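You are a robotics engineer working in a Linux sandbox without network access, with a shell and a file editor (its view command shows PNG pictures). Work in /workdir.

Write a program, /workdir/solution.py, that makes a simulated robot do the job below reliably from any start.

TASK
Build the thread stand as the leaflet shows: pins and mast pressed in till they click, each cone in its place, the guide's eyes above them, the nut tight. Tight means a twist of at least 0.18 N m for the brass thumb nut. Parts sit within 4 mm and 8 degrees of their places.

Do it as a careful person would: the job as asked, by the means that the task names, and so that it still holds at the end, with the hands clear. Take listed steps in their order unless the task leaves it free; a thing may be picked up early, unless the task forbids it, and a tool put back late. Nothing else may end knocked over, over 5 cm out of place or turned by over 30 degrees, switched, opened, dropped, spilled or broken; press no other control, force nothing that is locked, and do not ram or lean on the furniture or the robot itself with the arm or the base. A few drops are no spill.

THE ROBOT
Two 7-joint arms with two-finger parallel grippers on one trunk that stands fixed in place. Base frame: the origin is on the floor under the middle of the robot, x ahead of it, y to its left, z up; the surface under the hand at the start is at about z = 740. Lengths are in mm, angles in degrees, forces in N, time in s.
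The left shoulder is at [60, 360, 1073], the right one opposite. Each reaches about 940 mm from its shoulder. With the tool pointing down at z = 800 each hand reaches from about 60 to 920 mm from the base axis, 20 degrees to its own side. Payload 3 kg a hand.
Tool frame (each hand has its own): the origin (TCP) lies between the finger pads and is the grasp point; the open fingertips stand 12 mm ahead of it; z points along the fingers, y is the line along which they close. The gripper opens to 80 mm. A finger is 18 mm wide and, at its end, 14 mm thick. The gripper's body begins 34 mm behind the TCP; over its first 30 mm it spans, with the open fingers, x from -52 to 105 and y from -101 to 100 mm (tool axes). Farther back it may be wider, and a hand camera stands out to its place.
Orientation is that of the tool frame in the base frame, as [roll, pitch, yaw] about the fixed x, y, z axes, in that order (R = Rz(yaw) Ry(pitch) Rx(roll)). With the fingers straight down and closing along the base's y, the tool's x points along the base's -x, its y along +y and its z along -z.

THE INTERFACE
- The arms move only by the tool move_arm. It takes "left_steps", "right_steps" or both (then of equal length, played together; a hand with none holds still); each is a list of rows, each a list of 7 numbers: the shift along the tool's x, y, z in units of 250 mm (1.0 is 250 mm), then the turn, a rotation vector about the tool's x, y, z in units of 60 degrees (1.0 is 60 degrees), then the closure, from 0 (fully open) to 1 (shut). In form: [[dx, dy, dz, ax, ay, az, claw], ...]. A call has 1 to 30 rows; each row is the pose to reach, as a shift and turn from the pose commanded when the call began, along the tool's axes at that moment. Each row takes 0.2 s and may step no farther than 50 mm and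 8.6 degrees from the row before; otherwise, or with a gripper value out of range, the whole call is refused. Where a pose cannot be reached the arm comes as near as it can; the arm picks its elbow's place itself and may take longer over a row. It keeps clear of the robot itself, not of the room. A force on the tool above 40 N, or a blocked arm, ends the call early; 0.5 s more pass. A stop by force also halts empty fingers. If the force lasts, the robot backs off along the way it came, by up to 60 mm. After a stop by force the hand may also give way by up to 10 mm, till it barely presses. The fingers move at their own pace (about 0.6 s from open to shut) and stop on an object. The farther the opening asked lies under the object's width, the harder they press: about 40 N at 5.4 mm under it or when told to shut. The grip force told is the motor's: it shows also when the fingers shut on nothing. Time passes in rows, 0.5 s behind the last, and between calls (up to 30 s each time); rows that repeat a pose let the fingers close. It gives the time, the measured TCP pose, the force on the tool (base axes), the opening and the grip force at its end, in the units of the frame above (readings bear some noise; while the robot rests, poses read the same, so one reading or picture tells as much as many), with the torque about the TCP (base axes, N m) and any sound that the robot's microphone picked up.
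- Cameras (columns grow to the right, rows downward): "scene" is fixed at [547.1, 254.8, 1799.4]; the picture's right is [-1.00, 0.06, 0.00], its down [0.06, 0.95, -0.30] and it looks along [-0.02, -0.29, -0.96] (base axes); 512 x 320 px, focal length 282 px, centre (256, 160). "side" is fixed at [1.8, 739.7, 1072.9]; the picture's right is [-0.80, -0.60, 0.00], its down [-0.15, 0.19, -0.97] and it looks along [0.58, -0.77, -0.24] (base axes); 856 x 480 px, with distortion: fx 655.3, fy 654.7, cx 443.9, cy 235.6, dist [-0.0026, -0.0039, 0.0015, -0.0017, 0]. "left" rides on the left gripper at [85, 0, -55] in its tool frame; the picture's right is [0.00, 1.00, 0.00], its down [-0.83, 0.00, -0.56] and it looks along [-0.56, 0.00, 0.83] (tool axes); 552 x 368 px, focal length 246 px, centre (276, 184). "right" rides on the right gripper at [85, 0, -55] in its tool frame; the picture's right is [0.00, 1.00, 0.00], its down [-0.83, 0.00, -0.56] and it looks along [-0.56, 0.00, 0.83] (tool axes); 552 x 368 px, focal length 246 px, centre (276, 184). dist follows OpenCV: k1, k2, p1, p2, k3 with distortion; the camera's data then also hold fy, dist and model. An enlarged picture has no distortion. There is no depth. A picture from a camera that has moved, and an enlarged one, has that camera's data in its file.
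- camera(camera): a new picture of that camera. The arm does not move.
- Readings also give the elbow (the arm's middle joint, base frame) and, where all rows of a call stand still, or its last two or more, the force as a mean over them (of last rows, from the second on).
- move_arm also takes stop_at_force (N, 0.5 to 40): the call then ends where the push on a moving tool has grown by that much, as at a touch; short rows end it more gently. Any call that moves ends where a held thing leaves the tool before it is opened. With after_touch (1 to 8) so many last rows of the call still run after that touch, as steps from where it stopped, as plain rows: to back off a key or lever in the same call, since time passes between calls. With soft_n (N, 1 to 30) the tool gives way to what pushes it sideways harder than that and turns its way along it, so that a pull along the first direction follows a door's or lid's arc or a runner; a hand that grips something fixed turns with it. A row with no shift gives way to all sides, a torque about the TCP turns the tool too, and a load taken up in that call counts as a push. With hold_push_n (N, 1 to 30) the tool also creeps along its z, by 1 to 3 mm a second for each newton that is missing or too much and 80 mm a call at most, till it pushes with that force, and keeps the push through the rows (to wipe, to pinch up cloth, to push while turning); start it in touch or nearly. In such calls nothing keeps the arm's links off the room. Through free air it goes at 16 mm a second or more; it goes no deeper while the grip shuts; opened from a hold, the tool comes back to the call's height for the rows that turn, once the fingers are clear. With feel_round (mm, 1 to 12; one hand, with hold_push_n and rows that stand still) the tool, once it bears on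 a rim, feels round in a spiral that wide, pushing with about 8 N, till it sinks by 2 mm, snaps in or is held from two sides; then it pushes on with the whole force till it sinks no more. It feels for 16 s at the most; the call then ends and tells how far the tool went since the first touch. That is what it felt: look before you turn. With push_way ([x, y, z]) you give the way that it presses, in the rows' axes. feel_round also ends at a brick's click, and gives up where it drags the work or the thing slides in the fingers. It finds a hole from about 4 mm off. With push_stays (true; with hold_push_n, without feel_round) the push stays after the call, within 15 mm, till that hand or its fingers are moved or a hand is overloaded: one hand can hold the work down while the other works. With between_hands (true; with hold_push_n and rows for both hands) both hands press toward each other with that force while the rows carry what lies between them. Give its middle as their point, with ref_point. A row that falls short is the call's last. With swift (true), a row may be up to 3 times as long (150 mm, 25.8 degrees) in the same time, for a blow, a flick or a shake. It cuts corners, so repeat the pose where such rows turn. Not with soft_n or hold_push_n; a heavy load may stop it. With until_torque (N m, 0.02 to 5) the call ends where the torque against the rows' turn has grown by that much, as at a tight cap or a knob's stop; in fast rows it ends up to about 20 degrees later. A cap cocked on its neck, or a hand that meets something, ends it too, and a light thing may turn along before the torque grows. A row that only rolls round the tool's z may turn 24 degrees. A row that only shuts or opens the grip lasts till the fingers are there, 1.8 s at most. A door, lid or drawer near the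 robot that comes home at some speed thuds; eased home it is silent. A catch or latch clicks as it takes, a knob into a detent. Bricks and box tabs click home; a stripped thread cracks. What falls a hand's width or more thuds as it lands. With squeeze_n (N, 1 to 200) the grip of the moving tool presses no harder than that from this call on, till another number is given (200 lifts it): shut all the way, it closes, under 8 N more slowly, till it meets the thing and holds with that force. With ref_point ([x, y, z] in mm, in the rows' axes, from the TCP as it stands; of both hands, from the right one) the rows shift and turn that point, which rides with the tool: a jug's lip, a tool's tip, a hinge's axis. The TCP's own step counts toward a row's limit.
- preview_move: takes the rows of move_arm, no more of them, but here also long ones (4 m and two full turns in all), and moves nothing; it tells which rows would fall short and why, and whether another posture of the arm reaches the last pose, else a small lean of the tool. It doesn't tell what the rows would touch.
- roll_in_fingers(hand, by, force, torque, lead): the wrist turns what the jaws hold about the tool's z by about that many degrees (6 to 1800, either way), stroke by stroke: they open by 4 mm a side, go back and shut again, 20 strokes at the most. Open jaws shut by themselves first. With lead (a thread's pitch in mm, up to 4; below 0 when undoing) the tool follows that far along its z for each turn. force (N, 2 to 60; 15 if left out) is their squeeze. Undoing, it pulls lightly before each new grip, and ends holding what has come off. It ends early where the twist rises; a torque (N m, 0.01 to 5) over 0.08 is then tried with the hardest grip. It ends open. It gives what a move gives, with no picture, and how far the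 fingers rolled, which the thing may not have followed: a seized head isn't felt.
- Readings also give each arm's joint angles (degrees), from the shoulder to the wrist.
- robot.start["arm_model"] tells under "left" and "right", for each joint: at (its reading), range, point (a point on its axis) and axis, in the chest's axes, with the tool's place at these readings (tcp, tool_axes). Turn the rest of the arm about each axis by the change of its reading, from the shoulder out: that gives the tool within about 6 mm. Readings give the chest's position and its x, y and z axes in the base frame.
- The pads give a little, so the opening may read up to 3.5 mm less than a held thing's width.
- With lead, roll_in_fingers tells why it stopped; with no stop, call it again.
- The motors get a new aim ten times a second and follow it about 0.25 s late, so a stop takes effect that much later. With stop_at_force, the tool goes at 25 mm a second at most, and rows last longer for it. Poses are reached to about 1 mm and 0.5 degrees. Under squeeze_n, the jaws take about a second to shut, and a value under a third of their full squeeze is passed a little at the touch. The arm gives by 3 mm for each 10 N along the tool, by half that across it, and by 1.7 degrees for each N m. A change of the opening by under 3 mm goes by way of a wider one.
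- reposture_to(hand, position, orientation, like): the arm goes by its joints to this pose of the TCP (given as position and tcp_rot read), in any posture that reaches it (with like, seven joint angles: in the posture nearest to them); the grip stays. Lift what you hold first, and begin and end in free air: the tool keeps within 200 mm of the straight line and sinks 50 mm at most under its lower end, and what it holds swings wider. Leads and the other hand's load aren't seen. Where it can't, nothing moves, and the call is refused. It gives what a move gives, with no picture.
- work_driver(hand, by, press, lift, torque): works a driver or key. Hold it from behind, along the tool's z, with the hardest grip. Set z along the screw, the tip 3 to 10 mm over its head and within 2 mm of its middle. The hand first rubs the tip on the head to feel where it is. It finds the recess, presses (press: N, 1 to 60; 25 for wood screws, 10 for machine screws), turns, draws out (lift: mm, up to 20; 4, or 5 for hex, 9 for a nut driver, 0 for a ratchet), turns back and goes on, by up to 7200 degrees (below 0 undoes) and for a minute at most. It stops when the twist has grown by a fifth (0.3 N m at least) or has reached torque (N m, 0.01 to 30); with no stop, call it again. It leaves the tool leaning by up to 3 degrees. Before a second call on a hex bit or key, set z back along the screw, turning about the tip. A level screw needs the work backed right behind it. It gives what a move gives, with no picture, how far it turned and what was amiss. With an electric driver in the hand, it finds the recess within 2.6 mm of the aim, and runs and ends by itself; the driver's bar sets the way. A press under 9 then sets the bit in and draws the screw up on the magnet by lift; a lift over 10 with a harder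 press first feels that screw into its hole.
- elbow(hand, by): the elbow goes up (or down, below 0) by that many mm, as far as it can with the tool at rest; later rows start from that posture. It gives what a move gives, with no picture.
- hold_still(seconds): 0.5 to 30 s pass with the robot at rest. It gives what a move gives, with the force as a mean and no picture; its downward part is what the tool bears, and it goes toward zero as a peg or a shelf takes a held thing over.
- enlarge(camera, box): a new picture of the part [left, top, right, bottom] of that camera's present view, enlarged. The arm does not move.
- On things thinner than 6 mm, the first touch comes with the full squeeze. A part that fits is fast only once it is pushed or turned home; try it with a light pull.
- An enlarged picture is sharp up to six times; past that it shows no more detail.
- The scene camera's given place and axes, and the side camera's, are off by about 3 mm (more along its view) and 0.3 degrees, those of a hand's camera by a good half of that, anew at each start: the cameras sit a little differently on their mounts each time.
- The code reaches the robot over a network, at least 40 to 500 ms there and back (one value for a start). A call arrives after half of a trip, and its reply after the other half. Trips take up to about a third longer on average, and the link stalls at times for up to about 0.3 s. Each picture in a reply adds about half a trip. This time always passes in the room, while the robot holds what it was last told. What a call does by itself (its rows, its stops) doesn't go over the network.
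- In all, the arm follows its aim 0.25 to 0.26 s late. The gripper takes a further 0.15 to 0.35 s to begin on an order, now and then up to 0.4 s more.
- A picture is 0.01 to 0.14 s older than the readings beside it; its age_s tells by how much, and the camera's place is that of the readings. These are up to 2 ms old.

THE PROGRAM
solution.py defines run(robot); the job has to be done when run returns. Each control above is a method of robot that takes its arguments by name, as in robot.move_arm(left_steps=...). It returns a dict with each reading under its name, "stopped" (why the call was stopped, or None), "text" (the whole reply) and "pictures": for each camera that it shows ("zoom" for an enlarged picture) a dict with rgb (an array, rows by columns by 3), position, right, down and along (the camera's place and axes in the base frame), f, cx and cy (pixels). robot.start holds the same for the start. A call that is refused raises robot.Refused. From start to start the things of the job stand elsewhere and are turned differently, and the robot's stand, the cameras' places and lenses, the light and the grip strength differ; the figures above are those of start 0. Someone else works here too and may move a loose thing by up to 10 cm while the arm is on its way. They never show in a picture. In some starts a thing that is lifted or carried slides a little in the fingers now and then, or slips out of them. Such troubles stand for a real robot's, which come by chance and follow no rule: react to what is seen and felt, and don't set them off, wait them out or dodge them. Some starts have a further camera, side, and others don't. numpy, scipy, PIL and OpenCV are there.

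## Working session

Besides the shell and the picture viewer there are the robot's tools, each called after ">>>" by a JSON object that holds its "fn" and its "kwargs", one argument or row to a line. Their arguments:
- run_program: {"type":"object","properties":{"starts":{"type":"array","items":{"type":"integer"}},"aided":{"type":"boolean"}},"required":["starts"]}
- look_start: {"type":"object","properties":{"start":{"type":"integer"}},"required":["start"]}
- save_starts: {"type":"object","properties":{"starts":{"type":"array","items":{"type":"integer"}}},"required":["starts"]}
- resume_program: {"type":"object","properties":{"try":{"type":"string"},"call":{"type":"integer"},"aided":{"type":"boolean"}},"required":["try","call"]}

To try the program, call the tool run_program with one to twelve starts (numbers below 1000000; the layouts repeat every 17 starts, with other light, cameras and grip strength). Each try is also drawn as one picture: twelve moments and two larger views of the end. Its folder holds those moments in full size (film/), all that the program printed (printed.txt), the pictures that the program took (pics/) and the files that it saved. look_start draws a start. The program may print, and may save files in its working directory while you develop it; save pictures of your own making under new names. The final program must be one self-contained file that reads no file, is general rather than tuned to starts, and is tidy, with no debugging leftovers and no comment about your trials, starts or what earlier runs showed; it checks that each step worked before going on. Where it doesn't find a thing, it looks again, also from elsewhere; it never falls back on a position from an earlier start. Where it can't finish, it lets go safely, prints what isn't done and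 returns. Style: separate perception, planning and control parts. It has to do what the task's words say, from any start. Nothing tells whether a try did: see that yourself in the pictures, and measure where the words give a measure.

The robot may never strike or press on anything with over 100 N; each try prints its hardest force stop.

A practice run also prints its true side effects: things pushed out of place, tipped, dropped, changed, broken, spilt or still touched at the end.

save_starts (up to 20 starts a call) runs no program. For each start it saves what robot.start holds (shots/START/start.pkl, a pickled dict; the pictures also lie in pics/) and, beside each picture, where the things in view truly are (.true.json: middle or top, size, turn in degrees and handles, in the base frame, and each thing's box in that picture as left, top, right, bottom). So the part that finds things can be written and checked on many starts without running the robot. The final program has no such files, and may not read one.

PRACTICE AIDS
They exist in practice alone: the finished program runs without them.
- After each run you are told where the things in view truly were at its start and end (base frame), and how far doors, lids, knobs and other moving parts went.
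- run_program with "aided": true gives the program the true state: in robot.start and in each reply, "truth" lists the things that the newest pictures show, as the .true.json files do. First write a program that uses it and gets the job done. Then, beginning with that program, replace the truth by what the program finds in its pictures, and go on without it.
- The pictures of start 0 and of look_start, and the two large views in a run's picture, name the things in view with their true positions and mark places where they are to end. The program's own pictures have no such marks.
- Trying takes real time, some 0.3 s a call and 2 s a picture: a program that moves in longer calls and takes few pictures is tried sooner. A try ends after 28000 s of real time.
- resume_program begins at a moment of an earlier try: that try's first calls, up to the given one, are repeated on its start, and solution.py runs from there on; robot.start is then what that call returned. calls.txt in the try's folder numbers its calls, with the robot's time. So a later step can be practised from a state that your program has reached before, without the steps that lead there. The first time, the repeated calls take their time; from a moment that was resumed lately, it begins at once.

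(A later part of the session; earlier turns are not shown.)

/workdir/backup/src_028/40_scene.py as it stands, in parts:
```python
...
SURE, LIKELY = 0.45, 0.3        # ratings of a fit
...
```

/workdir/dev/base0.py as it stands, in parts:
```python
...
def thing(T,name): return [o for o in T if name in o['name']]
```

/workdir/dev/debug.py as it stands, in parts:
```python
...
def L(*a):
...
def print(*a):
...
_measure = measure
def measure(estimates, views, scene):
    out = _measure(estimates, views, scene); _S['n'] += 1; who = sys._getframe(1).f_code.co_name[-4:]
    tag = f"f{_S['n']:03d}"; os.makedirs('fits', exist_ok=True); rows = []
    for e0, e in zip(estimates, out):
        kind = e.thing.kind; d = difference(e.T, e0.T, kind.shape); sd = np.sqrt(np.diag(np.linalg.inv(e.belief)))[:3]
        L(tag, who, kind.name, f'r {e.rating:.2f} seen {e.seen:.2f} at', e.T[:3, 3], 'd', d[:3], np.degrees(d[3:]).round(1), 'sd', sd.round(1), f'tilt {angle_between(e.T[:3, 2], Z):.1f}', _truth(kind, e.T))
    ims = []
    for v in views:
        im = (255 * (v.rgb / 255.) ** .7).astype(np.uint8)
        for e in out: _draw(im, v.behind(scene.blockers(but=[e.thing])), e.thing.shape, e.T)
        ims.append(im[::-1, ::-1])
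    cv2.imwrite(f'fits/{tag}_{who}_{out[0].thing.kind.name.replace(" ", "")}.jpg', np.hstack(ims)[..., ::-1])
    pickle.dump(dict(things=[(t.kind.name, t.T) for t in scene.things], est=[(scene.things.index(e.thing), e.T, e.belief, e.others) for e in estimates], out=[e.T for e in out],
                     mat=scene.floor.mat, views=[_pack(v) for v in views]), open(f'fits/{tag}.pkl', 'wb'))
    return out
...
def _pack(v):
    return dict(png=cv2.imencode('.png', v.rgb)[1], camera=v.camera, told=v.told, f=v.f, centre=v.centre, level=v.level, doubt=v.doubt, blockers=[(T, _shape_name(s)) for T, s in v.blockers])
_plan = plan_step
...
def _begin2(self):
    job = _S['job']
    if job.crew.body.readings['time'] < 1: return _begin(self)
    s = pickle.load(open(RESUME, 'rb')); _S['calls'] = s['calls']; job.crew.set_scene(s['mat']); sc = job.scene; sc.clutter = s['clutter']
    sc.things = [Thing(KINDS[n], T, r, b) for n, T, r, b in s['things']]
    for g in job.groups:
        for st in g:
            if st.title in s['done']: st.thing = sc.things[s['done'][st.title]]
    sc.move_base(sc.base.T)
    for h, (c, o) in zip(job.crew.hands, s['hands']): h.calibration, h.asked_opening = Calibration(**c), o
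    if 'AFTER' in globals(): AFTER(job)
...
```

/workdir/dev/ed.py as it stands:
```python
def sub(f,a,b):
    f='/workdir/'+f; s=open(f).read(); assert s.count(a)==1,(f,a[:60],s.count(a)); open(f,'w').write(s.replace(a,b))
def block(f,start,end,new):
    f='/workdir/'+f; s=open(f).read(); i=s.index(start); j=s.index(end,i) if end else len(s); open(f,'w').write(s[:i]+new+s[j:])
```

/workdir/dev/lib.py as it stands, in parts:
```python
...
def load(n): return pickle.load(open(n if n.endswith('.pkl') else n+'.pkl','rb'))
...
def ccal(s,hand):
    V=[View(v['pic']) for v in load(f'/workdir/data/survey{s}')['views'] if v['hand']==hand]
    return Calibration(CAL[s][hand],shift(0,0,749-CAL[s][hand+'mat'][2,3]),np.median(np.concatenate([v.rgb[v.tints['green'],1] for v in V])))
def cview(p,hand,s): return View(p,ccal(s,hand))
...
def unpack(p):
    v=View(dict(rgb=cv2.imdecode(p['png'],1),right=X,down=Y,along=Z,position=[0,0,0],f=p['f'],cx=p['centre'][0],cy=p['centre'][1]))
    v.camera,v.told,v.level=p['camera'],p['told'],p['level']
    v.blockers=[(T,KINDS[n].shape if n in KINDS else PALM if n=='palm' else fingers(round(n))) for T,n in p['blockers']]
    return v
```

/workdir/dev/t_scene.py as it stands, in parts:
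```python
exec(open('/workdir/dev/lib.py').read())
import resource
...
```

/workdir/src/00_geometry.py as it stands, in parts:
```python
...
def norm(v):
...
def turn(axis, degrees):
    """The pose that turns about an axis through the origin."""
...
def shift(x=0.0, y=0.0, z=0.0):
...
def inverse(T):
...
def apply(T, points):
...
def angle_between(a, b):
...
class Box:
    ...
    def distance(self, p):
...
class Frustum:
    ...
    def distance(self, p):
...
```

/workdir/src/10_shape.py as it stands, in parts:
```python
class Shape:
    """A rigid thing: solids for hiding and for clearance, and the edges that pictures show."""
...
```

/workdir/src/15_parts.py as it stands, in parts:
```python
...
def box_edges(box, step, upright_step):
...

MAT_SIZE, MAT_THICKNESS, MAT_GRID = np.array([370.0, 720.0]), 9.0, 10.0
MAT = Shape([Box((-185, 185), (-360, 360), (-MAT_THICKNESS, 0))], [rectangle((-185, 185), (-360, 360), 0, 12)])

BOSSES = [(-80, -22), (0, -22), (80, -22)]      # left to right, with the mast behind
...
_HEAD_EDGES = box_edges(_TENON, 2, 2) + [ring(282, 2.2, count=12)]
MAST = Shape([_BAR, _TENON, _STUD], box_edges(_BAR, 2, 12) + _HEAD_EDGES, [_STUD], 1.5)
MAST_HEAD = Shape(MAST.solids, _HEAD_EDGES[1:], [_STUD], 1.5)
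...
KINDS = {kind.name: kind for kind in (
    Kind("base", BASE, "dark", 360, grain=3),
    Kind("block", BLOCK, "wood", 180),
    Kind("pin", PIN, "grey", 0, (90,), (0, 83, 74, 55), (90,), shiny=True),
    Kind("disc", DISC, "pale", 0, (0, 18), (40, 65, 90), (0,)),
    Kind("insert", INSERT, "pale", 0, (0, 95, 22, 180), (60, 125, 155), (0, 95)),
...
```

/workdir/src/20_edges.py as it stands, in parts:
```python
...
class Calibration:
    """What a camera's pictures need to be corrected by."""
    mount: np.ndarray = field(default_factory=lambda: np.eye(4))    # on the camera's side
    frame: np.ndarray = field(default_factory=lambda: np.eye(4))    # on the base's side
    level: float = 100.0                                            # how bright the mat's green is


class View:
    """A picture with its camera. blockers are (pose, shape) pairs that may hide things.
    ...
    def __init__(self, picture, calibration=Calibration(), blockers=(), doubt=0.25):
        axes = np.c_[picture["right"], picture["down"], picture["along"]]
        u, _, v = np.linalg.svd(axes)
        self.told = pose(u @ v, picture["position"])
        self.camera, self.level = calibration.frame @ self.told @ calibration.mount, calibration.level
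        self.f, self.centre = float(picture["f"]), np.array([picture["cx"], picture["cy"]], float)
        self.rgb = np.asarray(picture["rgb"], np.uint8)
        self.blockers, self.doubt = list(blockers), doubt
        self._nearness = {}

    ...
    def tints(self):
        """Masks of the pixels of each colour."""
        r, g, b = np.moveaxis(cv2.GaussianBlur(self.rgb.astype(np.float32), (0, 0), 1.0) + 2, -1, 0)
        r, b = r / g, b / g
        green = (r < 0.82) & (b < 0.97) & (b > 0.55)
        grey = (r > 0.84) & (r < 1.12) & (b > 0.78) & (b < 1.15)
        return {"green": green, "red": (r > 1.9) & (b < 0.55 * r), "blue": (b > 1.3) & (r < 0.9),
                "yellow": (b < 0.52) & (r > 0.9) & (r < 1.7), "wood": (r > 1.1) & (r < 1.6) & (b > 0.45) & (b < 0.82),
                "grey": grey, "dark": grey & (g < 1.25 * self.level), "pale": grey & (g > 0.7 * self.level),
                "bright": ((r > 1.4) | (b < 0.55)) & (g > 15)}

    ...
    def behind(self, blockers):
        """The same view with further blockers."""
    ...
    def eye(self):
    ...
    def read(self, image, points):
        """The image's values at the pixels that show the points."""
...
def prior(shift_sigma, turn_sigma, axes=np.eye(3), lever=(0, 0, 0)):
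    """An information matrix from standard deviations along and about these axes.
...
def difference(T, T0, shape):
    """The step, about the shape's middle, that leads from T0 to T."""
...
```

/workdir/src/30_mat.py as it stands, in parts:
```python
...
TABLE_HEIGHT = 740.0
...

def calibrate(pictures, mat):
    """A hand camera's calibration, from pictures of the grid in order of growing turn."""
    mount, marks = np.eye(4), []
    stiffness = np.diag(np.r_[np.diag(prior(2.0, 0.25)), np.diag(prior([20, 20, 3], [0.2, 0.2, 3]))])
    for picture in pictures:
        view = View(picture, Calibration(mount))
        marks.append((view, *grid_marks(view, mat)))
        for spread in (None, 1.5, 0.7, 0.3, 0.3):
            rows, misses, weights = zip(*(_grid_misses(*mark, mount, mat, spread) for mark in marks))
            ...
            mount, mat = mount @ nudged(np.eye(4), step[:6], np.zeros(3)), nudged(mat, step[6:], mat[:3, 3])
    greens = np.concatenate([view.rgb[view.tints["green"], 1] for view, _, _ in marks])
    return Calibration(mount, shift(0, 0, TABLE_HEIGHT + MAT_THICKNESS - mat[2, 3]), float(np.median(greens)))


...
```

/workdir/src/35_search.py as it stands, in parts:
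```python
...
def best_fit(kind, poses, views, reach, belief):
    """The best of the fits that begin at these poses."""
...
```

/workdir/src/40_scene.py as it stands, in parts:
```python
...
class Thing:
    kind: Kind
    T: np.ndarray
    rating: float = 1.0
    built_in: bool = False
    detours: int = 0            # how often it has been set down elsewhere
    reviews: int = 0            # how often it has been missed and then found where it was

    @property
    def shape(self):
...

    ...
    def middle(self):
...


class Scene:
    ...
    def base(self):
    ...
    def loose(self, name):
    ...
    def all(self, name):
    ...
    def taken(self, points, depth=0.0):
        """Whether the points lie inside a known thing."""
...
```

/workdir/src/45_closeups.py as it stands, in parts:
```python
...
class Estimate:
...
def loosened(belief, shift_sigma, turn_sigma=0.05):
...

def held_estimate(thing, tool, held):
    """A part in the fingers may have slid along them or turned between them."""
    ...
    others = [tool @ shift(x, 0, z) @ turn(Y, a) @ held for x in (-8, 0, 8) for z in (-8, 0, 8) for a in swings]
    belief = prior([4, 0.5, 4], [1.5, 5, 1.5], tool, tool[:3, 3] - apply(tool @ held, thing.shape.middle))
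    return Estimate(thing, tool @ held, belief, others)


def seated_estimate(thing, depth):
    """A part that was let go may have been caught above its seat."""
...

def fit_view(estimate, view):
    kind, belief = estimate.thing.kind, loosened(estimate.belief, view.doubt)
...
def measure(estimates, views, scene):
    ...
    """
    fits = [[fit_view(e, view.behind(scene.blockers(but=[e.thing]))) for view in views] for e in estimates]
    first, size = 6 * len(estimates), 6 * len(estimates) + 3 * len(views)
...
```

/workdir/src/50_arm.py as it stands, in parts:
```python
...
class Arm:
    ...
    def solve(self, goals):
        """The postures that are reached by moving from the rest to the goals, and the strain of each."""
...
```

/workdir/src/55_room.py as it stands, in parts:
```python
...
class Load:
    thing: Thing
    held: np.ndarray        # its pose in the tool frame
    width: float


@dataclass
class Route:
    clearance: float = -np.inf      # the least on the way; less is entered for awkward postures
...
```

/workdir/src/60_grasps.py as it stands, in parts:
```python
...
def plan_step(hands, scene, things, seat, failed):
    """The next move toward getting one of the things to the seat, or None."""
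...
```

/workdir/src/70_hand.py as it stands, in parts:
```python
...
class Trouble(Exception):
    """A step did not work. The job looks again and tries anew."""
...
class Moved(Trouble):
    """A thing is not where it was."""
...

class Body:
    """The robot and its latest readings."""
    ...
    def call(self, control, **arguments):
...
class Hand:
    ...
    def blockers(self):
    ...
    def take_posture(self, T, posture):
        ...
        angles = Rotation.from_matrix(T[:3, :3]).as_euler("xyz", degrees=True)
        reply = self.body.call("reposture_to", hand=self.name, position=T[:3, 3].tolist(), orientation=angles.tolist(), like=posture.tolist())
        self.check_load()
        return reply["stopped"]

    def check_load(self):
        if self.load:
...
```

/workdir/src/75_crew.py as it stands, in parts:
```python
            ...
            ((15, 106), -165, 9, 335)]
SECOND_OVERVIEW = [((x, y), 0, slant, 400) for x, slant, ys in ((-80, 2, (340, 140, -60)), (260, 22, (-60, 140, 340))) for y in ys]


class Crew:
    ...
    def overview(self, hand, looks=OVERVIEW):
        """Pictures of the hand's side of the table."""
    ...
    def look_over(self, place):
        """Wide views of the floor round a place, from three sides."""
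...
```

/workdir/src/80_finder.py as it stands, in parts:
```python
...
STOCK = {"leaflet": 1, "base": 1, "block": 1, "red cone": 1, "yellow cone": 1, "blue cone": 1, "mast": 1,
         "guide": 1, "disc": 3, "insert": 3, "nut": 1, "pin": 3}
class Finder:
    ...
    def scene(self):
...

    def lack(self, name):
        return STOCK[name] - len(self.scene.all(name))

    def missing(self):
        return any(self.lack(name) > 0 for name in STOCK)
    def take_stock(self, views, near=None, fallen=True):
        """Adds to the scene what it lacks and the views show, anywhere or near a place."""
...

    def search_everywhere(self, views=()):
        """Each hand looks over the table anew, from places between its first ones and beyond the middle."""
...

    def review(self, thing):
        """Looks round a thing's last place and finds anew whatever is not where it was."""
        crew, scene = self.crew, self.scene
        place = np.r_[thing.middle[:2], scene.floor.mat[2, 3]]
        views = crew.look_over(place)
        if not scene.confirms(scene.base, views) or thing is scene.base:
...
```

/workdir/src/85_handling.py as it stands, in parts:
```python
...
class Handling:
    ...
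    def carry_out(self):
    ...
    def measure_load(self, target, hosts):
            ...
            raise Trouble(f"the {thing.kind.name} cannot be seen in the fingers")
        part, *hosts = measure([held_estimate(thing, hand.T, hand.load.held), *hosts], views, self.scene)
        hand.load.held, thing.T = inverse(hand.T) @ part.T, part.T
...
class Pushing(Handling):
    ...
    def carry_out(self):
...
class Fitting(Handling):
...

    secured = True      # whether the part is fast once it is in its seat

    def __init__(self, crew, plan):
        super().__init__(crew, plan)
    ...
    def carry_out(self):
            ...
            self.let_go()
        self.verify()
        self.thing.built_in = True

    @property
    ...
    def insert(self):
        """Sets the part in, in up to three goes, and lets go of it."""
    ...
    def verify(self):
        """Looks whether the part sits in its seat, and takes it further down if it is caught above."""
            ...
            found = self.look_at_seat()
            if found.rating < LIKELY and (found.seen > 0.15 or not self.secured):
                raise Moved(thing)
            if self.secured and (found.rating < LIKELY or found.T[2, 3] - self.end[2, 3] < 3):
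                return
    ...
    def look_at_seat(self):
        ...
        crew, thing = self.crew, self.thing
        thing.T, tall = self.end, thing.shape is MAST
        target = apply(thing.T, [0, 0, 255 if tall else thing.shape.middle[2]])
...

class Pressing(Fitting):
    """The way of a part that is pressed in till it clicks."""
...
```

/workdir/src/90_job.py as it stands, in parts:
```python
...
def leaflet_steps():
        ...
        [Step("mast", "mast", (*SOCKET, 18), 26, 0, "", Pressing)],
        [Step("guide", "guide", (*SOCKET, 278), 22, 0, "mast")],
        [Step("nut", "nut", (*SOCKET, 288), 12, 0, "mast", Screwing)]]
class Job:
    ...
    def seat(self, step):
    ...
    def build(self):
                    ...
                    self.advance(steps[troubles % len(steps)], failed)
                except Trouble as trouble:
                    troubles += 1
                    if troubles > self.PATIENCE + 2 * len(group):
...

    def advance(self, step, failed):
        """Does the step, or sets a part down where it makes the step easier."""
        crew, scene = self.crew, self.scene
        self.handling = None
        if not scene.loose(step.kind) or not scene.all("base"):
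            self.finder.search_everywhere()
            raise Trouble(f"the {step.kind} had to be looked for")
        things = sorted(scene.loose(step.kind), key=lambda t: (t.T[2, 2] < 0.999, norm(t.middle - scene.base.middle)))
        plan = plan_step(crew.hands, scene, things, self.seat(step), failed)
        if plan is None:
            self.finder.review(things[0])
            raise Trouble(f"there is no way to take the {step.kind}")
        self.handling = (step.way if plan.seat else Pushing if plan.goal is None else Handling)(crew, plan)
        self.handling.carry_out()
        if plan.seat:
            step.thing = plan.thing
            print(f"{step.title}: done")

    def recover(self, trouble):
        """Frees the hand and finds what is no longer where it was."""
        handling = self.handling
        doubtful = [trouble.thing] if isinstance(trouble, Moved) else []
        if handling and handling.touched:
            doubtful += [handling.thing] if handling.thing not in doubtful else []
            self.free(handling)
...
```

```bash
cd /workdir && export OMP_NUM_THREADS=1 OPENBLAS_NUM_THREADS=1; cp -r src backup/src_033; python3 - <<'E'
import sys; sys.path.insert(0,'dev')
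from ed import *
# white balance
sub('src/15_parts.py','''MAT_SIZE, MAT_THICKNESS, MAT_GRID = np.array([370.0, 720.0]), 9.0, 10.0
''','''MAT_SIZE, MAT_THICKNESS, MAT_GRID = np.array([370.0, 720.0]), 9.0, 10.0
MAT_GREEN = np.array([63.0, 100.0, 79.0])       # its colour in white light
''')
sub('src/20_edges.py','''    level: float = 100.0                                            # how bright the mat's green is''',
 '''    green: np.ndarray = field(default_factory=MAT_GREEN.copy)       # the mat's colour as this camera shows it''')
sub('src/20_edges.py','''self.camera, self.level = calibration.frame @ self.told @ calibration.mount, calibration.level''','''self.camera, self.green = calibration.frame @ self.told @ calibration.mount, calibration.green''')
sub('src/20_edges.py','''        """Masks of the pixels of each colour."""
        r, g, b = np.moveaxis(cv2.GaussianBlur(self.rgb.astype(np.float32), (0, 0), 1.0) + 2, -1, 0)''','''        """Masks of the pixels of each colour, with the camera's cast and brightness taken out."""
        r, g, b = np.moveaxis((cv2.GaussianBlur(self.rgb.astype(np.float32), (0, 0), 1.0) + 2) * np.float32(MAT_GREEN / self.green), -1, 0)''')
sub('src/20_edges.py','''"dark": grey & (g < 1.25 * self.level), "pale": grey & (g > 0.7 * self.level),''','''"dark": grey & (g < 125), "pale": grey & (g > 70),''')
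sub('src/30_mat.py','''def calibrate(pictures, mat):
    """A hand camera's calibration, from pictures of the grid in order of growing turn."""
    mount, marks = np.eye(4), []
''','''def mat_colour(views):
    return np.median(np.concatenate([view.rgb[view.tints["green"]] for view in views]), 0) + 2


def calibrate(pictures, mat):
    """A hand camera's calibration, from pictures of the grid in order of growing turn."""
    mount, green, marks = np.eye(4), mat_colour(map(View, pictures)), []
''')
sub('src/30_mat.py','View(picture, Calibration(mount))','View(picture, Calibration(mount, green=green))')
sub('src/30_mat.py','''    greens = np.concatenate([view.rgb[view.tints["green"], 1] for view, _, _ in marks])
    return Calibration(mount, shift(0, 0, TABLE_HEIGHT + MAT_THICKNESS - mat[2, 3]), float(np.median(greens)))''','''    return Calibration(mount, shift(0, 0, TABLE_HEIGHT + MAT_THICKNESS - mat[2, 3]), green)''')
sub('dev/debug.py','level=v.level','green=v.green')
sub('dev/debug.py','h.calibration, h.asked_opening = Calibration(**c), o','h.calibration, h.asked_opening = Calibration(c["mount"], c["frame"], c.get("green", MAT_GREEN * c.get("level", 100) / 100)), o')
sub('dev/lib.py',"""    v.camera,v.told,v.level=p['camera'],p['told'],p['level']
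""","""    v.camera,v.told,v.doubt=p['camera'],p['told'],p.get('doubt',.25)
    if 'green' in p: v.green=p['green']
    else:
        g=mat_colour([v]) if v.tints['green'].mean()>.05 else MAT_GREEN; v.green=g*(p['level']+2)/g[1]; del v.__dict__['tints']
""")
sub('dev/lib.py',"np.median(np.concatenate([v.rgb[v.tints['green'],1] for v in V]))","mat_colour(V)")
# mast's foot
sub('src/15_parts.py','''MAST = Shape([_BAR, _TENON, _STUD], box_edges(_BAR, 2, 12) + _HEAD_EDGES, [_STUD], 1.5)''','''_FOOT_EDGES = box_edges(Box((-6, 6), (-6, 6), (1.5, 50)), 2, 4)[2:]
MAST = Shape([_BAR, _TENON, _STUD], box_edges(_BAR, 2, 12) + _FOOT_EDGES + _HEAD_EDGES, [_STUD], 1.5)''')
block('src/45_closeups.py','def fit_view(estimate, view):','def measure(','''def possible_fits(estimate, view):
    """Fits to one view: from the estimate's pose, and unless that one is good, from its other poses."""
    kind, belief = estimate.thing.kind, loosened(estimate.belief, view.doubt)
    fits = [best_fit(kind, [estimate.T], [view], 4, belief)]
    if fits[0].seen > 0.05 and fits[0].score < 0.62:
        fits += [best_fit(kind, [T], [view], 4 if len(estimate.others) > 7 else 2, belief) for T in estimate.others]
    return fits


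def conflict(estimate, fits, views):
    """How badly the fits agree with the estimate and with each other, as a sum of squares."""
    terms = [(loosened(0.3 * fit.firmness + 1e-4 * estimate.belief, view.doubt), difference(fit.T, estimate.T, estimate.thing.shape))
             for fit, view in zip(fits, views)]
    mean = np.linalg.solve(estimate.belief + sum(H for H, _ in terms), sum(H @ d for H, d in terms))
    return mean @ estimate.belief @ mean + sum((d - mean) @ H @ (d - mean) for H, d in terms)


def fit_views(estimate, views):
    """One fit for each view: together they suit the pictures best, with the least conflict."""
    choices = itertools.product(*(possible_fits(estimate, view) for view in views))
    return max(choices, key=lambda fits: sum(fit.rating for fit in fits) - 0.01 * min(conflict(estimate, fits, views), 15))


''')
sub('src/45_closeups.py','''    fits = [[fit_view(e, view.behind(scene.blockers(but=[e.thing]))) for view in views] for e in estimates]''','''    fits = [fit_views(e, [view.behind(scene.blockers(but=[e.thing])) for view in views]) for e in estimates]''')
sub('src/45_closeups.py','''    belief = prior([4, 0.5, 4], [1.5, 5, 1.5], tool,''','''    wobble = min(1.5, 90 / thing.shape.radius)
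    belief = prior([4, 0.5, 4], [wobble, 5, wobble], tool,''')
E
cat > dev/t_meas.py <<'E'
"""t_meas.py KINDS(comma) RUNS.. : redo the stored measurements, compare errors"""
import sys; sys.path.insert(0,'/workdir/dev')
from lib import *
import re
cv2.setNumThreads(1)
kinds=sys.argv[1].split(','); S={}
for run in sys.argv[2:]:
    log=open(f'{run}/log.txt',errors='ignore').read()
    for f in sorted(glob.glob(f'{run}/fits/f*.pkl')):
        tag=os.path.basename(f)[:-4]; L=re.findall(tag+r' (load|seat) (.*?) r ([0-9.]+) .*ERR \[(.*)\] tilt (\d+)',log)
        if not L or not (L[0][1].split()[-1] in kinds or kinds==['all']): continue
        d=load(f)
        if len(L)!=len(d['est']): continue
        V=[unpack(p) for p in d['views']]; sc=Scene(d['mat']); sc.things=[Thing(KINDS[n],T) for n,T in d['things']]
        E=[Estimate(sc.things[i],T,b,o) for i,T,b,o in d['est']]
        if L[0][0]=='load':
            tools=[T for p in d['views'] for T,n in p['blockers'] if not isinstance(n,str)]; tool=min(tools,key=lambda T:E[0].thing.shape.distance(apply(inverse(E[0].T),T[:3,3])))
            E[0]=held_estimate(E[0].thing,tool,inverse(tool)@E[0].T)
        elif L[0][1]=='guide' and 'SAG' in os.environ: E[0].thing.T=E[0].T@turn(X,7.5); E[0]=seated_estimate(E[0].thing,22)
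        t0=time.time(); out=measure(E,V,sc); t0=time.time()-t0
        for l,e,T,k in zip(L,out,d['out'],range(2)):
            m=e.thing.shape.middle; e0=np.array(l[3].split(),float); e1=e0+apply(e.T,m)-apply(T,m); tt=float(l[4]); a0,a1=(abs(min(angle_between(A[:3,2],Z),180)-min(tt,180-tt if l[1]=='guide' else 180)) for A in (T,e.T))
            S.setdefault((l[0],l[1].split()[-1],k),[]).append((norm(e0),norm(e1),a0,a1,t0))
            if abs(norm(e0)-norm(e1))>1.2 or abs(a0-a1)>2 or norm(e1)>3.5: print(run[5:],tag,l[0],l[1],l[2],f'{e.rating:.2f}',e0,e1.round(1),f'tilt {a0:.1f} {a1:.1f}',flush=True)
for k,v in sorted(S.items()): print(k,len(v),np.mean(v,0))
E
(SAG=1 python3 dev/t_meas.py mast,guide runs/022_* runs/027_* > /tmp/a.txt) & SAG=1 python3 dev/t_meas.py mast,guide runs/030_* runs/033_* > /tmp/b.txt; wait; cat /tmp/a.txt /tmp/b.txt
```

```text
022_start35 f058 seat guide 0.56 0.63 [0.8 0.4 2. ] [ 0.6  0.2 -0.7] tilt 3.3 0.2
022_start36 f062 seat guide 0.59 0.67 [ 0.9 -0.8  2.5] [ 0.4 -0.1 -0.7] tilt 1.2 0.3
022_start36 f063 seat guide 0.45 0.67 [ 0.8 -1.   2.8] [ 0.4 -0.1 -0.7] tilt 2.1 0.3
022_start36 f064 seat guide 0.48 0.67 [ 0.4 -0.6 -4.5] [ 0.6 -0.5 -1.2] tilt 9.1 0.7
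022_start44 f071 seat guide 0.61 0.62 [-1.2  0.3  0.6] [-0.9 -0.3 -0.1] tilt 4.2 0.5
027_start34 f057 load mast 0.45 0.55 [-0.1  1.  -3.5] [-0.  -0.   0.8] tilt 0.2 0.4
027_start34 f058 load mast 0.43 0.53 [-0.6  1.  -3.2] [-0.3  0.4  0.6] tilt 1.1 0.4
027_start40 f056 load mast 0.48 0.50 [-0.2 -1.8 -3. ] [-0.  -0.9 -0.9] tilt 0.7 0.1
027_start40 f061 seat guide 0.39 0.76 [-0.1 -0.3  1.6] [-0.3  0.  -0.2] tilt 3.7 0.3
027_start40 f062 seat guide 0.33 0.76 [-0.4  0.6  3.2] [-0.3  0.1 -0.5] tilt 3.8 0.2
('load', 'base', 1) 15 [1.25 1.31 0.24 0.24 0.48]
('load', 'guide', 0) 14 [0.88 0.88 0.46 0.41 0.26]
('load', 'mast', 0) 15 [1.64 1.04 0.42 0.41 0.48]
('load', 'mast', 1) 14 [0.61 0.6  0.15 0.16 0.26]
('seat', 'guide', 0) 10 [2.18 0.88 3.   0.32 0.09]
('seat', 'mast', 0) 8 [0.62 0.64 0.17 0.16 0.11]
030_start41 f062 load mast 0.47 0.52 [-0.9 -0.8 -2.6] [ 0.2 -0.1  0.9] tilt 1.2 0.6
030_start41 f071 seat guide 0.37 0.62 [-0.5 -0.5  0.5] [-0.3 -0.7 -0.7] tilt 3.4 0.4
030_start41 f072 seat guide 0.37 0.62 [-0.6 -0.5  0.5] [-0.4 -0.7 -0.7] tilt 3.4 0.4
030_start42 f074 load mast 0.42 0.51 [ 0.6 -4.2 -1.7] [ 0.3 -3.  -1.5] tilt 1.0 0.4
033_start47 f061 load mast 0.46 0.55 [-0.4  0.3 -2.1] [-0.3  0.5 -0.4] tilt 0.2 0.1
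033_start49 f055 load mast 0.32 0.41 [ 0.9 -5.8 -9.6] [ 1.  -1.3 -0.2] tilt 2.9 0.3
033_start49 f056 load mast 0.34 0.41 [  0.3  -5.7 -12.7] [ 0.6 -4.6 -9.2] tilt 1.3 2.5
033_start49 f057 load mast 0.35 0.41 [ -0.8  -6.6 -17.1] [ -0.5  -4.8 -12.3] tilt 3.6 4.7
033_start49 f058 load mast 0.30 0.37 [ -1.5  -9.4 -22.9] [ -1.1  -7.7 -18.8] tilt 2.9 4.6
033_start49 f059 load mast 0.34 0.40 [ -1.   -9.6 -26.4] [ -1.1  -8.3 -22.9] tilt 7.8 8.6
033_start49 f060 load mast 0.37 0.41 [ -1.4 -10.9 -31. ] [ -1.1  -9.  -25.3] tilt 7.4 9.5
033_start49 f061 load mast 0.35 0.39 [ -2.7 -10.6 -29.5] [ -3.4  -9.2 -27.7] tilt 12.2 12.4
033_start49 f062 load mast 0.38 0.41 [ -1.7 -13.1 -37.2] [ -1.6 -10.5 -29.9] tilt 11.1 12.1
033_start49 f063 load mast 0.31 0.35 [ -1.3 -12.6 -35.5] [ -1.5 -11.7 -34. ] tilt 14.0 14.4
033_start49 f067 load mast 0.28 0.39 [0.7 0.8 3.9] [0.3 1.5 4.8] tilt 1.4 1.3
033_start49 f073 seat guide 0.28 0.73 [ 1.6 -0.1  3.4] [ 0.3 -0.2 -0.7] tilt 5.0 0.4
033_start49 f074 seat guide 0.29 0.74 [ 1.5 -0.1  3.6] [ 0.3 -0.2 -0.7] tilt 5.4 0.4
('load', 'base', 1) 25 [1.55 1.55 0.18 0.18 1.14]
('load', 'guide', 0) 16 [0.71 0.71 0.36 0.35 0.25]
('load', 'mast', 0) 25 [10.68  8.72  2.87  3.08  1.14]
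('load', 'mast', 1) 16 [0.9  0.86 0.14 0.15 0.25]
('seat', 'guide', 0) 9 [1.54 0.89 2.3  0.35 0.1 ]
('seat', 'mast', 0) 10 [0.82 0.82 0.25 0.26 0.14]
```

```bash
cd /workdir && export OMP_NUM_THREADS=1 OPENBLAS_NUM_THREADS=1; grep -n "Load(" src/*.py dev/*.py | cut -c1-160; python3 - <<'E'
import sys; sys.path.insert(0,'dev')
from ed import *
sub('src/55_room.py','''    held: np.ndarray        # its pose in the tool frame
    width: float
''','''    held: np.ndarray        # its pose in the tool frame
    width: float

    def __post_init__(self):
        self.taken = self.held
''')
block('src/45_closeups.py','def held_estimate','def seated_estimate','''def held_estimate(load, tool):
    """A part in the fingers may have slid along them or turned between them.

    Pictures tell less about a shiny part, so each measure of it starts afresh from how it was taken.
    """
    thing = load.thing
    swings, wobble = np.degrees([-7, 0, 7] / np.float64(max(thing.shape.radius, 20))), min(1.5, 90 / thing.shape.radius)
    others = [tool @ shift(x, 0, z) @ turn(Y, a) @ load.held for x in (-8, 0, 8) for z in (-8, 0, 8) for a in swings]
    T = tool @ (load.taken if thing.kind.shiny else load.held)
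    return Estimate(thing, T, prior([4, 0.5, 4], [wobble, 5, wobble], tool, tool[:3, 3] - apply(T, thing.shape.middle)), others)


''')
sub('src/85_handling.py','held_estimate(thing, hand.T, hand.load.held)','held_estimate(hand.load, hand.T)')
sub('dev/t_meas.py','held_estimate(E[0].thing,tool,inverse(tool)@E[0].T)','held_estimate(Load(E[0].thing,inverse(tool)@E[0].T,0),tool)')
# sag
sub('src/85_handling.py','''    secured = True      # whether the part is fast once it is in its seat
''','''    secured = True      # whether the part is fast once it is in its seat
    SAG = 0.0           # how far it tips there once it is let go
''')
sub('src/85_handling.py','thing.T, tall = self.end, thing.shape is MAST','thing.T, tall = self.end @ turn(X, self.SAG), thing.shape is MAST')
sub('src/85_handling.py','''class Pressing(Fitting):''','''class Hanging(Fitting):
    """The guide's way. Its bar hangs down a little till the nut clamps it."""

    SAG = 7.5


class Pressing(Fitting):''')
sub('src/90_job.py','''22, 0, "mast")],''','''22, 0, "mast", Hanging)],''')
# unseen at seat
sub('src/85_handling.py','''            if found.rating < LIKELY and (found.seen > 0.15 or not self.secured):
                raise Moved(thing)
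''','''            if found.rating < LIKELY and (found.seen > 0.15 or not self.secured):
                raise (Unseen if self.secured else Moved)(thing)
''')
sub('src/70_hand.py','''class Body:''','''class Unseen(Moved):
    """A part was let go at its seat, but the pictures do not show it there."""


class Lost(Exception):
    """A thing is nowhere to be found."""


class Body:''')
sub('src/85_handling.py','''        self.verify()
        self.thing.built_in = True
''','''        self.verify()
''')
block('src/90_job.py','    def advance(self, step, failed):','    def recover(self','''    def advance(self, step, failed):
        """Does the step, or sets a part down where it makes the step easier."""
        crew, scene = self.crew, self.scene
        self.handling = None
        self.finder.insist_on("base", scene.all)
        self.finder.insist_on(step.kind, scene.loose)
        things = sorted(scene.loose(step.kind), key=lambda t: (t.T[2, 2] < 0.999, norm(t.middle - scene.base.middle)))
        plan = plan_step(crew.hands, scene, things, self.seat(step), failed)
        if plan is None:
            self.finder.review(things[0])
            raise Trouble(f"there is no way to take the {step.kind}")
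        self.handling = (step.way if plan.seat else Pushing if plan.goal is None else Handling)(crew, plan)
        try:
            self.handling.carry_out()
        except Unseen:
            if self.finder.is_elsewhere(plan.thing):
                raise Trouble(f"the {step.kind} has not stayed in its seat") from None
            print(f"the {step.kind} is hard to see in its seat, but it is nowhere else")
        if plan.seat:
            step.thing, plan.thing.built_in = plan.thing, True
            print(f"{step.title}: done")

''')
sub('src/90_job.py','''    except Trouble as trouble:
        print(f"Giving up''','''    except (Trouble, Lost) as trouble:
        print(f"Giving up''')
sub('src/90_job.py','''        if handling and handling.touched:
''','''        if handling and handling.touched and handling.thing in self.scene.things:
''')
sub('src/40_scene.py','''    built_in: bool = False
''','''    built_in: bool = False
    in_doubt: bool = False
''')
block('src/80_finder.py','    def lack(self, name):','    def missing','''    def lack(self, name):
        return STOCK[name] - sum(not thing.in_doubt for thing in self.scene.all(name))

''')
block('src/80_finder.py','    def search_everywhere','    def review(','''    def search_everywhere(self, views=(), looks=SEARCHES[0]):
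        """Each hand looks over the table anew."""
        crew = self.crew
        more = [View(picture, hand.calibration) for hand in crew.hands for picture in crew.overview(hand, looks)]
        self.take_stock([*views, *more])
        if self.missing():
            self.scene.phantoms.clear()

    def insist_on(self, name, known):
        """Searches, each time from other places, till a thing of that name is known."""
        for looks in SEARCHES[1:] + SEARCHES:
            if known(name):
                return
            print(f"looking for the {name}")
            with contextlib.suppress(Trouble):
                self.search_everywhere(looks=looks)
        if not known(name):
            raise Lost(f"the {name} is nowhere to be found")

    def is_elsewhere(self, thing):
        """Whether a part that should be in its seat turns up at another place; if so, it is taken out of the seat."""
        place, thing.in_doubt = self.below(thing), True
        try:
            views = self.crew.look_over(place)
            self.take_stock(views, place)
            if self.lack(thing.kind.name) > 0:
                self.search_everywhere(views)
        finally:
            thing.in_doubt = False
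        if self.lack(thing.kind.name) < 0:
            self.scene.things.remove(thing)
        return thing not in self.scene.things

    def below(self, thing):
        return np.r_[thing.middle[:2], self.scene.floor.mat[2, 3]]

''')
sub('src/80_finder.py','''        crew, scene = self.crew, self.scene
        place = np.r_[thing.middle[:2], scene.floor.mat[2, 3]]
        views = crew.look_over(place)''','''        scene, place = self.scene, self.below(thing)
        views = self.crew.look_over(place)''')
sub('src/75_crew.py','''SECOND_OVERVIEW = [((x, y), 0, slant, 400) for x, slant, ys in ((-80, 2, (340, 140, -60)), (260, 22, (-60, 140, 340))) for y in ys]
''','''# Further searches: from between these places, across to the other hand's side, and from the sides.
SEARCHES = [[((x, y), 0, slant, 400) for x, slant, ys in ((-80, 2, (340, 140, -60)), (260, 22, (-60, 140, 340))) for y in ys],
            [((x, y), azimuth, 8 - y / 12, 400 - y / 5) for x, azimuth, ys in ((-90, -90, (0, -200, -400)), (60, -75, (-400, -200, 0)),
                                                                             (230, -55, (0, -200, -400))) for y in ys],
            [((x, y), azimuth, 20, 360) for x, azimuth, ys in ((-90, -90, (420, 240, 60)), (130, 60, (60, 240, 420))) for y in ys]]
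''')
# refused postures
sub('src/70_hand.py','''        reply = self.body.call("reposture_to", hand=self.name, position=T[:3, 3].tolist(), orientation=angles.tolist(), like=posture.tolist())
        self.check_load()''','''        try:
            reply = self.body.call("reposture_to", hand=self.name, position=T[:3, 3].tolist(), orientation=angles.tolist(), like=posture.tolist())
        except Trouble as refusal:
            return str(refusal)
        self.check_load()''')
E
grep -n "SECOND_OVERVIEW\|search_everywhere" src/*.py dev/*.py | cut -c1-140; cat src/60_grasps.py
```

```text
src/85_handling.py:72:        hand.load = Load(self.thing, shift(x, 0, z) @ inverse(grasp.T), grasp.width)
src/80_finder.py:38:            self.search_everywhere()
src/80_finder.py:78:    def search_everywhere(self, views=(), looks=SEARCHES[0]):
src/80_finder.py:93:                self.search_everywhere(looks=looks)
src/80_finder.py:104:                self.search_everywhere(views)
src/80_finder.py:125:            self.search_everywhere(views)
dev/dry.py:62:    if SURVEY: self.take_stock=lambda *a,**k:None; self.search_everywhere(); raise SystemError


# ======================================================================================
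# Planning: how to take a part from where it lies to where it belongs
# ======================================================================================

SPARE = 14.0        # how much wider than a part the fingers open
HOVER = 55.0        # how far above a grasp the hand stops to look
EASY = 3.5          # the cost of a plan that needs no second thought


@dataclass(eq=False)
class Grasp:
    T: np.ndarray       # the tool's pose in the part's frame
    cost: float
    width: float = 0.0
    pitch: float = 0.0


@dataclass(eq=False)
class Seat:
    """Where a part is to end, relative to the base."""
    T: np.ndarray
    depth: float = 0.0          # how far the part goes down from its first touch
    slide: float = 0.0          # how far it may slide down by itself
    host: Thing = None          # what it goes into or onto
    axial: bool = False         # whether the fingers have to point along the part's axis


@dataclass(eq=False)
class Plan:
    thing: Thing
    hand: object
    grasp: Grasp
    opening: float
    part: np.ndarray            # the part's pose, turned round its axis to suit the grasp
    way_out: np.ndarray         # a shift that frees the part before it is lifted
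    goal: np.ndarray = None     # its pose at the end, turned likewise; None if it is only pushed along its way out
    seat: Seat = None           # None if it is only set down elsewhere
    slide: float = 0.0
    cost: float = 0.0


def _axial(height, pitch, back=0.0, cost=0.0, aside=0.0):
    return Grasp(shift(aside, 0, height) @ DOWN @ turn(Y, pitch) @ shift(0, 0, -back), cost + back / 30, pitch=pitch)


def _tip_drop(pitch):
    """How far the lowest corner of a finger lies under the TCP."""
    return FINGERTIP * np.cos(np.radians(pitch)) + 9 * abs(np.sin(np.radians(pitch)))


@cache
def grasps(kind):
    """The grasps that suit a kind of part, the best first."""
    both = lambda *pitches: [sign * p for p in pitches for sign in (1, -1)]
    if kind.shape is PIN:
        options = [_axial(82, 0)] + [_axial(h, p, b - deeper, 0.5 - deeper / 15 + abs(h - 80) / 50) for h in (82, 70, 55, 35, 12)
                                     for p, b in zip(both(90, 80, 70), (9.6, 9.6, 11, 11, 12, 12)) for deeper in (0, 5)]
    elif kind.shape is DISC:
        options = [_axial(_tip_drop(p) + low, p, 0, c + low / 5, 3 * (p > 30)) for low in (1, 2.5) for p, c in ((40, 0), (46, 0.1), (0, 0), (20, 0.1))]
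    elif kind.shape is INSERT:
        options = [_axial(h, p, b, abs(p) / 200 + abs(h - 25) / 50) for h in (20, 25, 30) for p in [0] + both(20, 35, 50, 65, 80, 95) for b in (0, 4)]
        options += [_axial(h, p, 4, 0.8) for h in (12, 18) for p in both(115, 135, 180)]
    elif kind.shape is CONE:
        options = [_axial(h, p, b, abs(p) / 200) for h in (50, 58, 66, 74, 82) for p in [0] + both(20, 35, 50, 65, 80, 96) for b in (0, 5)]
        options += [_axial(h, p, b, 0.6) for h in (22, 36, 50) for p in both(96, 112, 128) for b in (3, 8)]
    elif kind.shape is MAST:
        options = [_axial(h, p, b, abs(abs(p) - 90) / 200 + abs(h - 170) / 200) for h in (95, 140, 170, 205) for p in both(50, 70, 90) + [110] for b in (3.5, 7.5)]
    elif kind.shape is GUIDE:
        options = [_axial(_tip_drop(p) + 1, p, 0, abs(p) / 60) for p in [0] + both(20, 35)]
        spots = [(0, -40, -90, 0), (0, -40, 90, 0.15), (0, -20, 90, 0.5)] + [(x, -64, yaw, 1.2) for x in (-40, 40) for yaw in (0, 180)]
        options = [Grasp(shift(x, y) @ turn(Z, yaw) @ g.T, g.cost + extra) for g in options for x, y, yaw, extra in spots]
    else:
        options = [_axial(15.5, 0), _axial(17.5, 0, cost=0.2)]
        options += [Grasp(g.T @ shift(x), g.cost + abs(x) / 20, pitch=g.pitch) for x in both(6) + [0]
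                    for g in (_axial(9.5, p, b, 0.2) for p in both(25, 43, 62, 90, 133, 152) for b in (6.5, 10.3))]
    for grasp in options:
        x, y, z = apply(inverse(grasp.T), kind.shape.surface(2.0)).T
        grasp.width = 2 * np.abs(y[(np.abs(x) < 9) & (z > -5) & (z < FINGERTIP)]).max(initial=0)
    clear = lambda g: PALM.distance(apply(inverse(g.T), kind.shape.points)).min() > 4
    return sorted((g for g in options if g.width and clear(g)), key=lambda g: g.cost)


def spins(kind):
    return [turn(Z, angle) for angle in np.arange(0, 360, kind.symmetry or 15)]


def upright_spin(thing):
    """The thing's pose; a round one is turned so that its x lies in the upright plane through its axis."""
    T = thing.T
    if thing.kind.symmetry or abs(T[2, 2]) > 0.9995:
        return T
    y = unit(np.cross(Z, T[:3, 2]))
    return pose(np.c_[np.cross(y, T[:3, 2]), y, T[:3, 2]], T[:3, 3])


def settled(thing, floor):
    """The pose that a thing takes when it is let go on the floor."""
    T = upright_spin(thing)
    tilt = angle_between(T[:3, 2], Z)
    change = 0 if thing.kind.symmetry else min((rest - tilt for rest in thing.kind.rests), key=abs)
    return floor.resting(thing.shape, T @ shift(*thing.shape.middle) @ turn(Y, change) @ shift(*-thing.shape.middle))


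def ways_out(thing, room):
    """Shifts after which the thing can be lifted straight up, the shortest first."""
    def clearance(way):
        return room.to_things(thing.shape, [shift(*way) @ raised(thing.T, h) for h in (0, 6, 12, 20, 30, 45, 60)]).min()

    wanted = min(room.to_things(thing.shape, [thing.T])[0] - 1.5, 2)
    if clearance(np.zeros(3)) >= wanted:
        return [np.zeros(3)]
    ways = [apply(turn(Z, angle), [length, 0, 2]) for length in (20, 35, 55) for angle in range(0, 360, 45)]
    passable = lambda way: room.to_things(thing.shape, [shift(*way * s) @ thing.T for s in (0.3, 0.6)]).min() >= min(wanted, 0)
    return [way for way in ways if clearance(way) >= 3 and passable(way)][:4] or [np.zeros(3)]


def crowding(clearance):
    return np.where(clearance < 2, np.inf, 1.2 * np.exp((2 - clearance) / 6))


def reach_costs(hand, poses, room):
    poses = np.asarray(poses)
    postures, strains = hand.arm.solve(poses)
    lean = np.degrees(np.arccos(np.clip(-poses[:, 2, 2], -1, 1)))
    to_other = hand.side * (poses[:, 1, 3] - 150 * poses[:, 1, 2] - parking(-hand.side, room.floor)[1, 3])
    costs = (strains + lean / 250 + np.abs(postures[:, 6] - hand.arm.rest[6]) / 700 + np.maximum(400 - to_other, 0) / 200
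             + crowding(room.to_arm(hand.arm, postures) / 2))
    return np.where((strains > 1) | (to_other < 240), np.inf, costs)


def _cheapest(hand, poses, room, extra_cost, limit):
    """Cost, index and details of the best of the tool poses; extra_cost gives the rest of a pose's cost and the details."""
    best = (limit, None, None)
    if len(poses):
        costs = reach_costs(hand, poses, room)
        for i in np.argsort(costs):
            if costs[i] >= best[0]:
                break
            extra, details = extra_cost(i)
            if costs[i] + extra < best[0]:
                best = (costs[i] + extra, i, details)
    return best


def _off_floor(room, poses, opening):
    poses = np.asarray(poses)
    free = room.to_floor(fingers(round(opening)), poses) > 0.5
    free[free] = room.to_floor(PALM, poses[free]) > 5
    return free


def plan_transfer(hands, scene, thing, goals, seat, failed, spare):
    """The cheapest way to take the thing to one of the goals, or None. Plans like the failed ones cost more."""
    host = seat.host if seat and seat.host.kind.name != "base" else None
    pick_room, place_room = Room.of(scene, but=[thing]), Room.of(scene, but=[thing, host])
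    itself = Room(scene.floor, [apply(thing.T, thing.shape.points)])
    its_host = Room(scene.floor, [apply(host.T, host.shape.surface(2.0))] if host else [])
    exits = ways_out(thing, pick_room)
    sunk = np.clip(scene.floor.depth(thing.shape, thing.T), 0, 1.5)
    parts = np.array([raised(upright_spin(thing), sunk) @ spin for spin in spins(thing.kind)])
    all_ends = np.array([goal @ spin for goal in goals for spin in spins(thing.kind)])
    slide = seat.slide if seat else 0
    levels = np.array([0, 6, 12, 18, 24, 34, 46, 60, 80, 105])
    levels = levels[levels <= (seat.depth if seat else 0) + 46]
    best = None
    for grasp in grasps(thing.kind):
        if seat and (seat.axial and grasp.pitch or abs(grasp.pitch) > 110):
            continue
        opening = min(grasp.width + spare, FULL_OPENING)
        lever = apply(grasp.T, [0, 0, 3]) - thing.shape.middle
        cost = grasp.cost + norm((thing.T[:3, :3] @ lever)[:2]) / 60 * (thing.shape is CONE)
        picks = parts[_off_floor(pick_room, parts @ grasp.T, opening)]
        picks = picks[pick_room.to_things(fingers(round(opening)), picks @ grasp.T) > 2]
        if not len(picks):
            continue
        ends = all_ends[_off_floor(place_room, shift(0, 0, slide) @ all_ends @ grasp.T, opening)]

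        @cache
        def pick_cost(i):
            path = [raised(picks[i] @ grasp.T, h) for h in (0, 10, 22, 36, HOVER)]
            if itself.to_hand(path, opening).min() < 1.5:
                return np.inf, None
            clear = pick_room.to_hand(path, opening).min()
            outs = [pick_room.to_hand([shift(*way) @ T for T in path], grasp.width).min() if way.any() else FAR for way in exits]
            return crowding(min(clear, max(outs))), exits[int(np.argmax(outs))]

        @cache
        def place_cost(i):
            path = [raised(ends[i] @ grasp.T, h) for h in levels]
            clear = np.where(_off_floor(place_room, path, opening) & (its_host.to_things(PALM, path) > 3), place_room.to_hand(path, opening), 0)
            costs = crowding(np.minimum.accumulate(clear[::-1])[::-1]) + np.where(levels <= slide, levels / 40, np.inf)
            return costs.min(), levels[costs.argmin()]

        for hand in hands if len(ends) else ():
            own = cost + sum(plan.hand is hand and abs(plan.grasp.pitch - grasp.pitch) < 12 for plan in failed)
            limit = (best.cost if best else 8.0) - own
            first, pick, way_out = _cheapest(hand, picks @ grasp.T, pick_room, pick_cost, limit)
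            if pick is not None:
                second, place, drop = _cheapest(hand, ends @ grasp.T, place_room, place_cost, limit - first)
                if place is not None:
                    best = Plan(thing, hand, grasp, opening, picks[pick], way_out, ends[place], seat, drop, own + first + second)
    return best


def free_spots(scene, thing, tilt, count=3):
    """Poses on the mat, with much room round them and not far from the thing. Lying, it points about toward the robot."""
    shape, floor = thing.shape, scene.floor
    places = floor.places(25.0)
    places = places[floor.height(places, -45) == floor.mat[2, 3]]
    room = np.minimum(cKDTree(Room.of(scene, but=[thing]).points[:, :2]).query(places[:, :2])[0], 125)
    merit = room - np.linalg.norm(places - thing.middle, axis=1) / 12
    chosen = []
    for i in np.argsort(-merit):
        if len(chosen) < count and all(norm(places[i] - other) > 70 for other in chosen):
            chosen.append(places[i])
    yaws = (0, 90, 180, 270) if shape is GUIDE else range(0, 360, 45) if shape is NUT and tilt else (135, 180, 225) if tilt else (0,)
    poses = [floor.resting(shape, shift(*place) @ turn(Z, yaw) @ turn(Y, tilt) @ shift(*-shape.middle)) for place in chosen for yaw in yaws]
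    return [T for T, clear in zip(poses, Room.of(scene, but=[thing]).to_things(shape, poses)) if clear > 15]


def plan_detour(hands, scene, thing, failed, spare):
    """A way to leave the thing where it can be taken better, or None. The nut may be let go leaning; it rights itself."""
    for tilt, lean in itertools.product(thing.kind.rests, (0, 15) if thing.shape is NUT else (0,)):
        spots = thing.detours < 3 and free_spots(scene, thing, tilt + lean)
        plan = spots and plan_transfer(hands, scene, thing, spots, None, failed, spare)
        if plan:
            return plan
    return None


def plan_move(hands, scene, thing, seat, failed):
    """The move that takes the thing to the seat, or a detour that makes this easier, or None."""
    goals = [scene.base.T @ seat.T]
    for spare in (SPARE, SPARE / 2):
        direct = plan_transfer(hands, scene, thing, goals, seat, failed, spare)
        if direct and (direct.cost < EASY or thing.detours > 1 or thing.shape in (PIN, MAST)):
            return direct
        detour = plan_detour(hands, scene, thing, failed, spare)
        if detour and not direct and abs(detour.goal[2, 2] - thing.T[2, 2]) < 0.15:
            detour = plan_transfer(hands, scene.without([thing]), Thing(thing.kind, detour.goal), goals, seat, (), SPARE) and detour
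        if direct or detour:
            return detour if detour and (not direct or detour.cost + 1.5 < direct.cost) else direct
    return None


def push_ways(scene, thing, room):
    """Level shifts of the thing that are free, those first that are short and leave room for the fingers and the palm."""
    shape, floor, points = thing.shape, scene.floor, apply(thing.T, thing.shape.core)
    space = lambda way: sum(np.minimum(room.tree.query(points + way + up * Z)[0], most).mean() / most for up, most in ((0, 40), (60, 110)))
    ways = [apply(turn(Z, heading(thing.T[:3, 2]) + angle), [length, 0, 0]) for angle in range(0, 360, 15) for length in (25, 50, 80, 120)]
    wanted = min(room.to_things(shape, [thing.T])[0], 2) - 2
    for way in sorted(ways, key=lambda way: norm(way) / 500 - space(way)):
        poses = [shift(*way * share) @ thing.T for share in np.linspace(0.1, 1, 10)]
        stays_up = floor.height(thing.middle + way, -15) >= min(floor.height(thing.middle), floor.mat[2, 3])
        if stays_up and room.to_things(shape, poses).min() >= wanted and max(floor.depth(shape, T) for T in poses) < 5:
            yield way


def plan_shove(hands, thing, way, room):
    """How the shut fingers can push the thing that way, or None."""
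    itself = Room(room.floor, [apply(thing.T, thing.shape.surface(2.0))])
    middle = shift(*thing.middle[:2], room.floor.height(thing.middle, -2) + 1.5) @ turn(Z, heading(way))
    for pitch, aside, yaw in itertools.product((0, -28), (0, 5, -5, 9, -9), (0, 90, 180, 270)):
        tool = turn(Z, yaw) @ _axial(_tip_drop(pitch), pitch).T
        track = [middle @ shift(along, aside) @ tool for along in np.arange(-thing.shape.radius - 35, 0, 2)]
        touching = itself.to_things(fingers(0), track) < 1
        start = track[max(touching.argmax() - 3, 0)]
        path = [raised(start, h) for h in (HOVER, 36, 22, 10)] + [shift(*way * share) @ start for share in np.linspace(0, 1.1, 12)]
        if touching.any() and _off_floor(room, path, 0).all() and min(room.to_hand(path, 0).min(), itself.to_hand(path[:4], 0).min()) > 2:
            costs = [reach_costs(hand, [start, path[-1]], room).max() for hand in hands]
            if min(costs) < 2:
                return Plan(thing, hands[int(np.argmin(costs))], Grasp(inverse(thing.T) @ start, 0), 0.0, thing.T, way + 6 * unit(way))
    return None


def shoves(hands, scene, thing, failed):
    room = Room.of(scene, but=[thing])
    tried = lambda way: any(plan.goal is None and angle_between(plan.way_out, way) < 20 for plan in failed)
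    return filter(None, (plan_shove(hands, thing, way, room) for way in push_ways(scene, thing, room) if not tried(way)))


def plan_push(hands, scene, thing, seat, failed):
    """A push after which the thing can be taken, or None."""
    pushed = lambda plan: Thing(thing.kind, scene.floor.resting(thing.shape, shift(*plan.way_out) @ thing.T))
    plans = itertools.islice(shoves(hands, scene, thing, failed), 6)
    return next((plan for plan in plans if plan_move(hands, scene.without([thing]), pushed(plan), seat, ())), None)


def plan_clearing(hands, scene, thing, seat, failed, planner):
    """A move that takes away a loose part which keeps the planner from finding a way, or None."""
    places = [*apply(thing.T, thing.shape.core), apply(scene.base.T, seat.T[:3, 3])]
    distance = lambda other: min(norm(other.middle - place) for place in places)
    loose = [other for other in scene.things if other.kind.rests and not other.built_in and other is not thing]
    near = sorted((other for other in loose if distance(other) < 250), key=distance)
    if near and planner(hands, scene.without(near), thing, seat, failed):
        for count, other in enumerate(near, 1):
            plan = planner(hands, scene.without(near[:count]), thing, seat, failed) and plan_detour(hands, scene, other, failed, SPARE)
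            if plan:
                return plan
    return None


def plan_step(hands, scene, things, seat, failed):
    """The next move toward getting one of the things to the seat, or None."""
    planners = (plan_move, partial(plan_clearing, planner=plan_move), plan_push, partial(plan_clearing, planner=plan_push))
    plans = filter(None, (planner(hands, scene, thing, seat, failed) for planner in planners for thing in things))
    return next(itertools.chain(plans, shoves(hands, scene, things[0], failed)), None)
```

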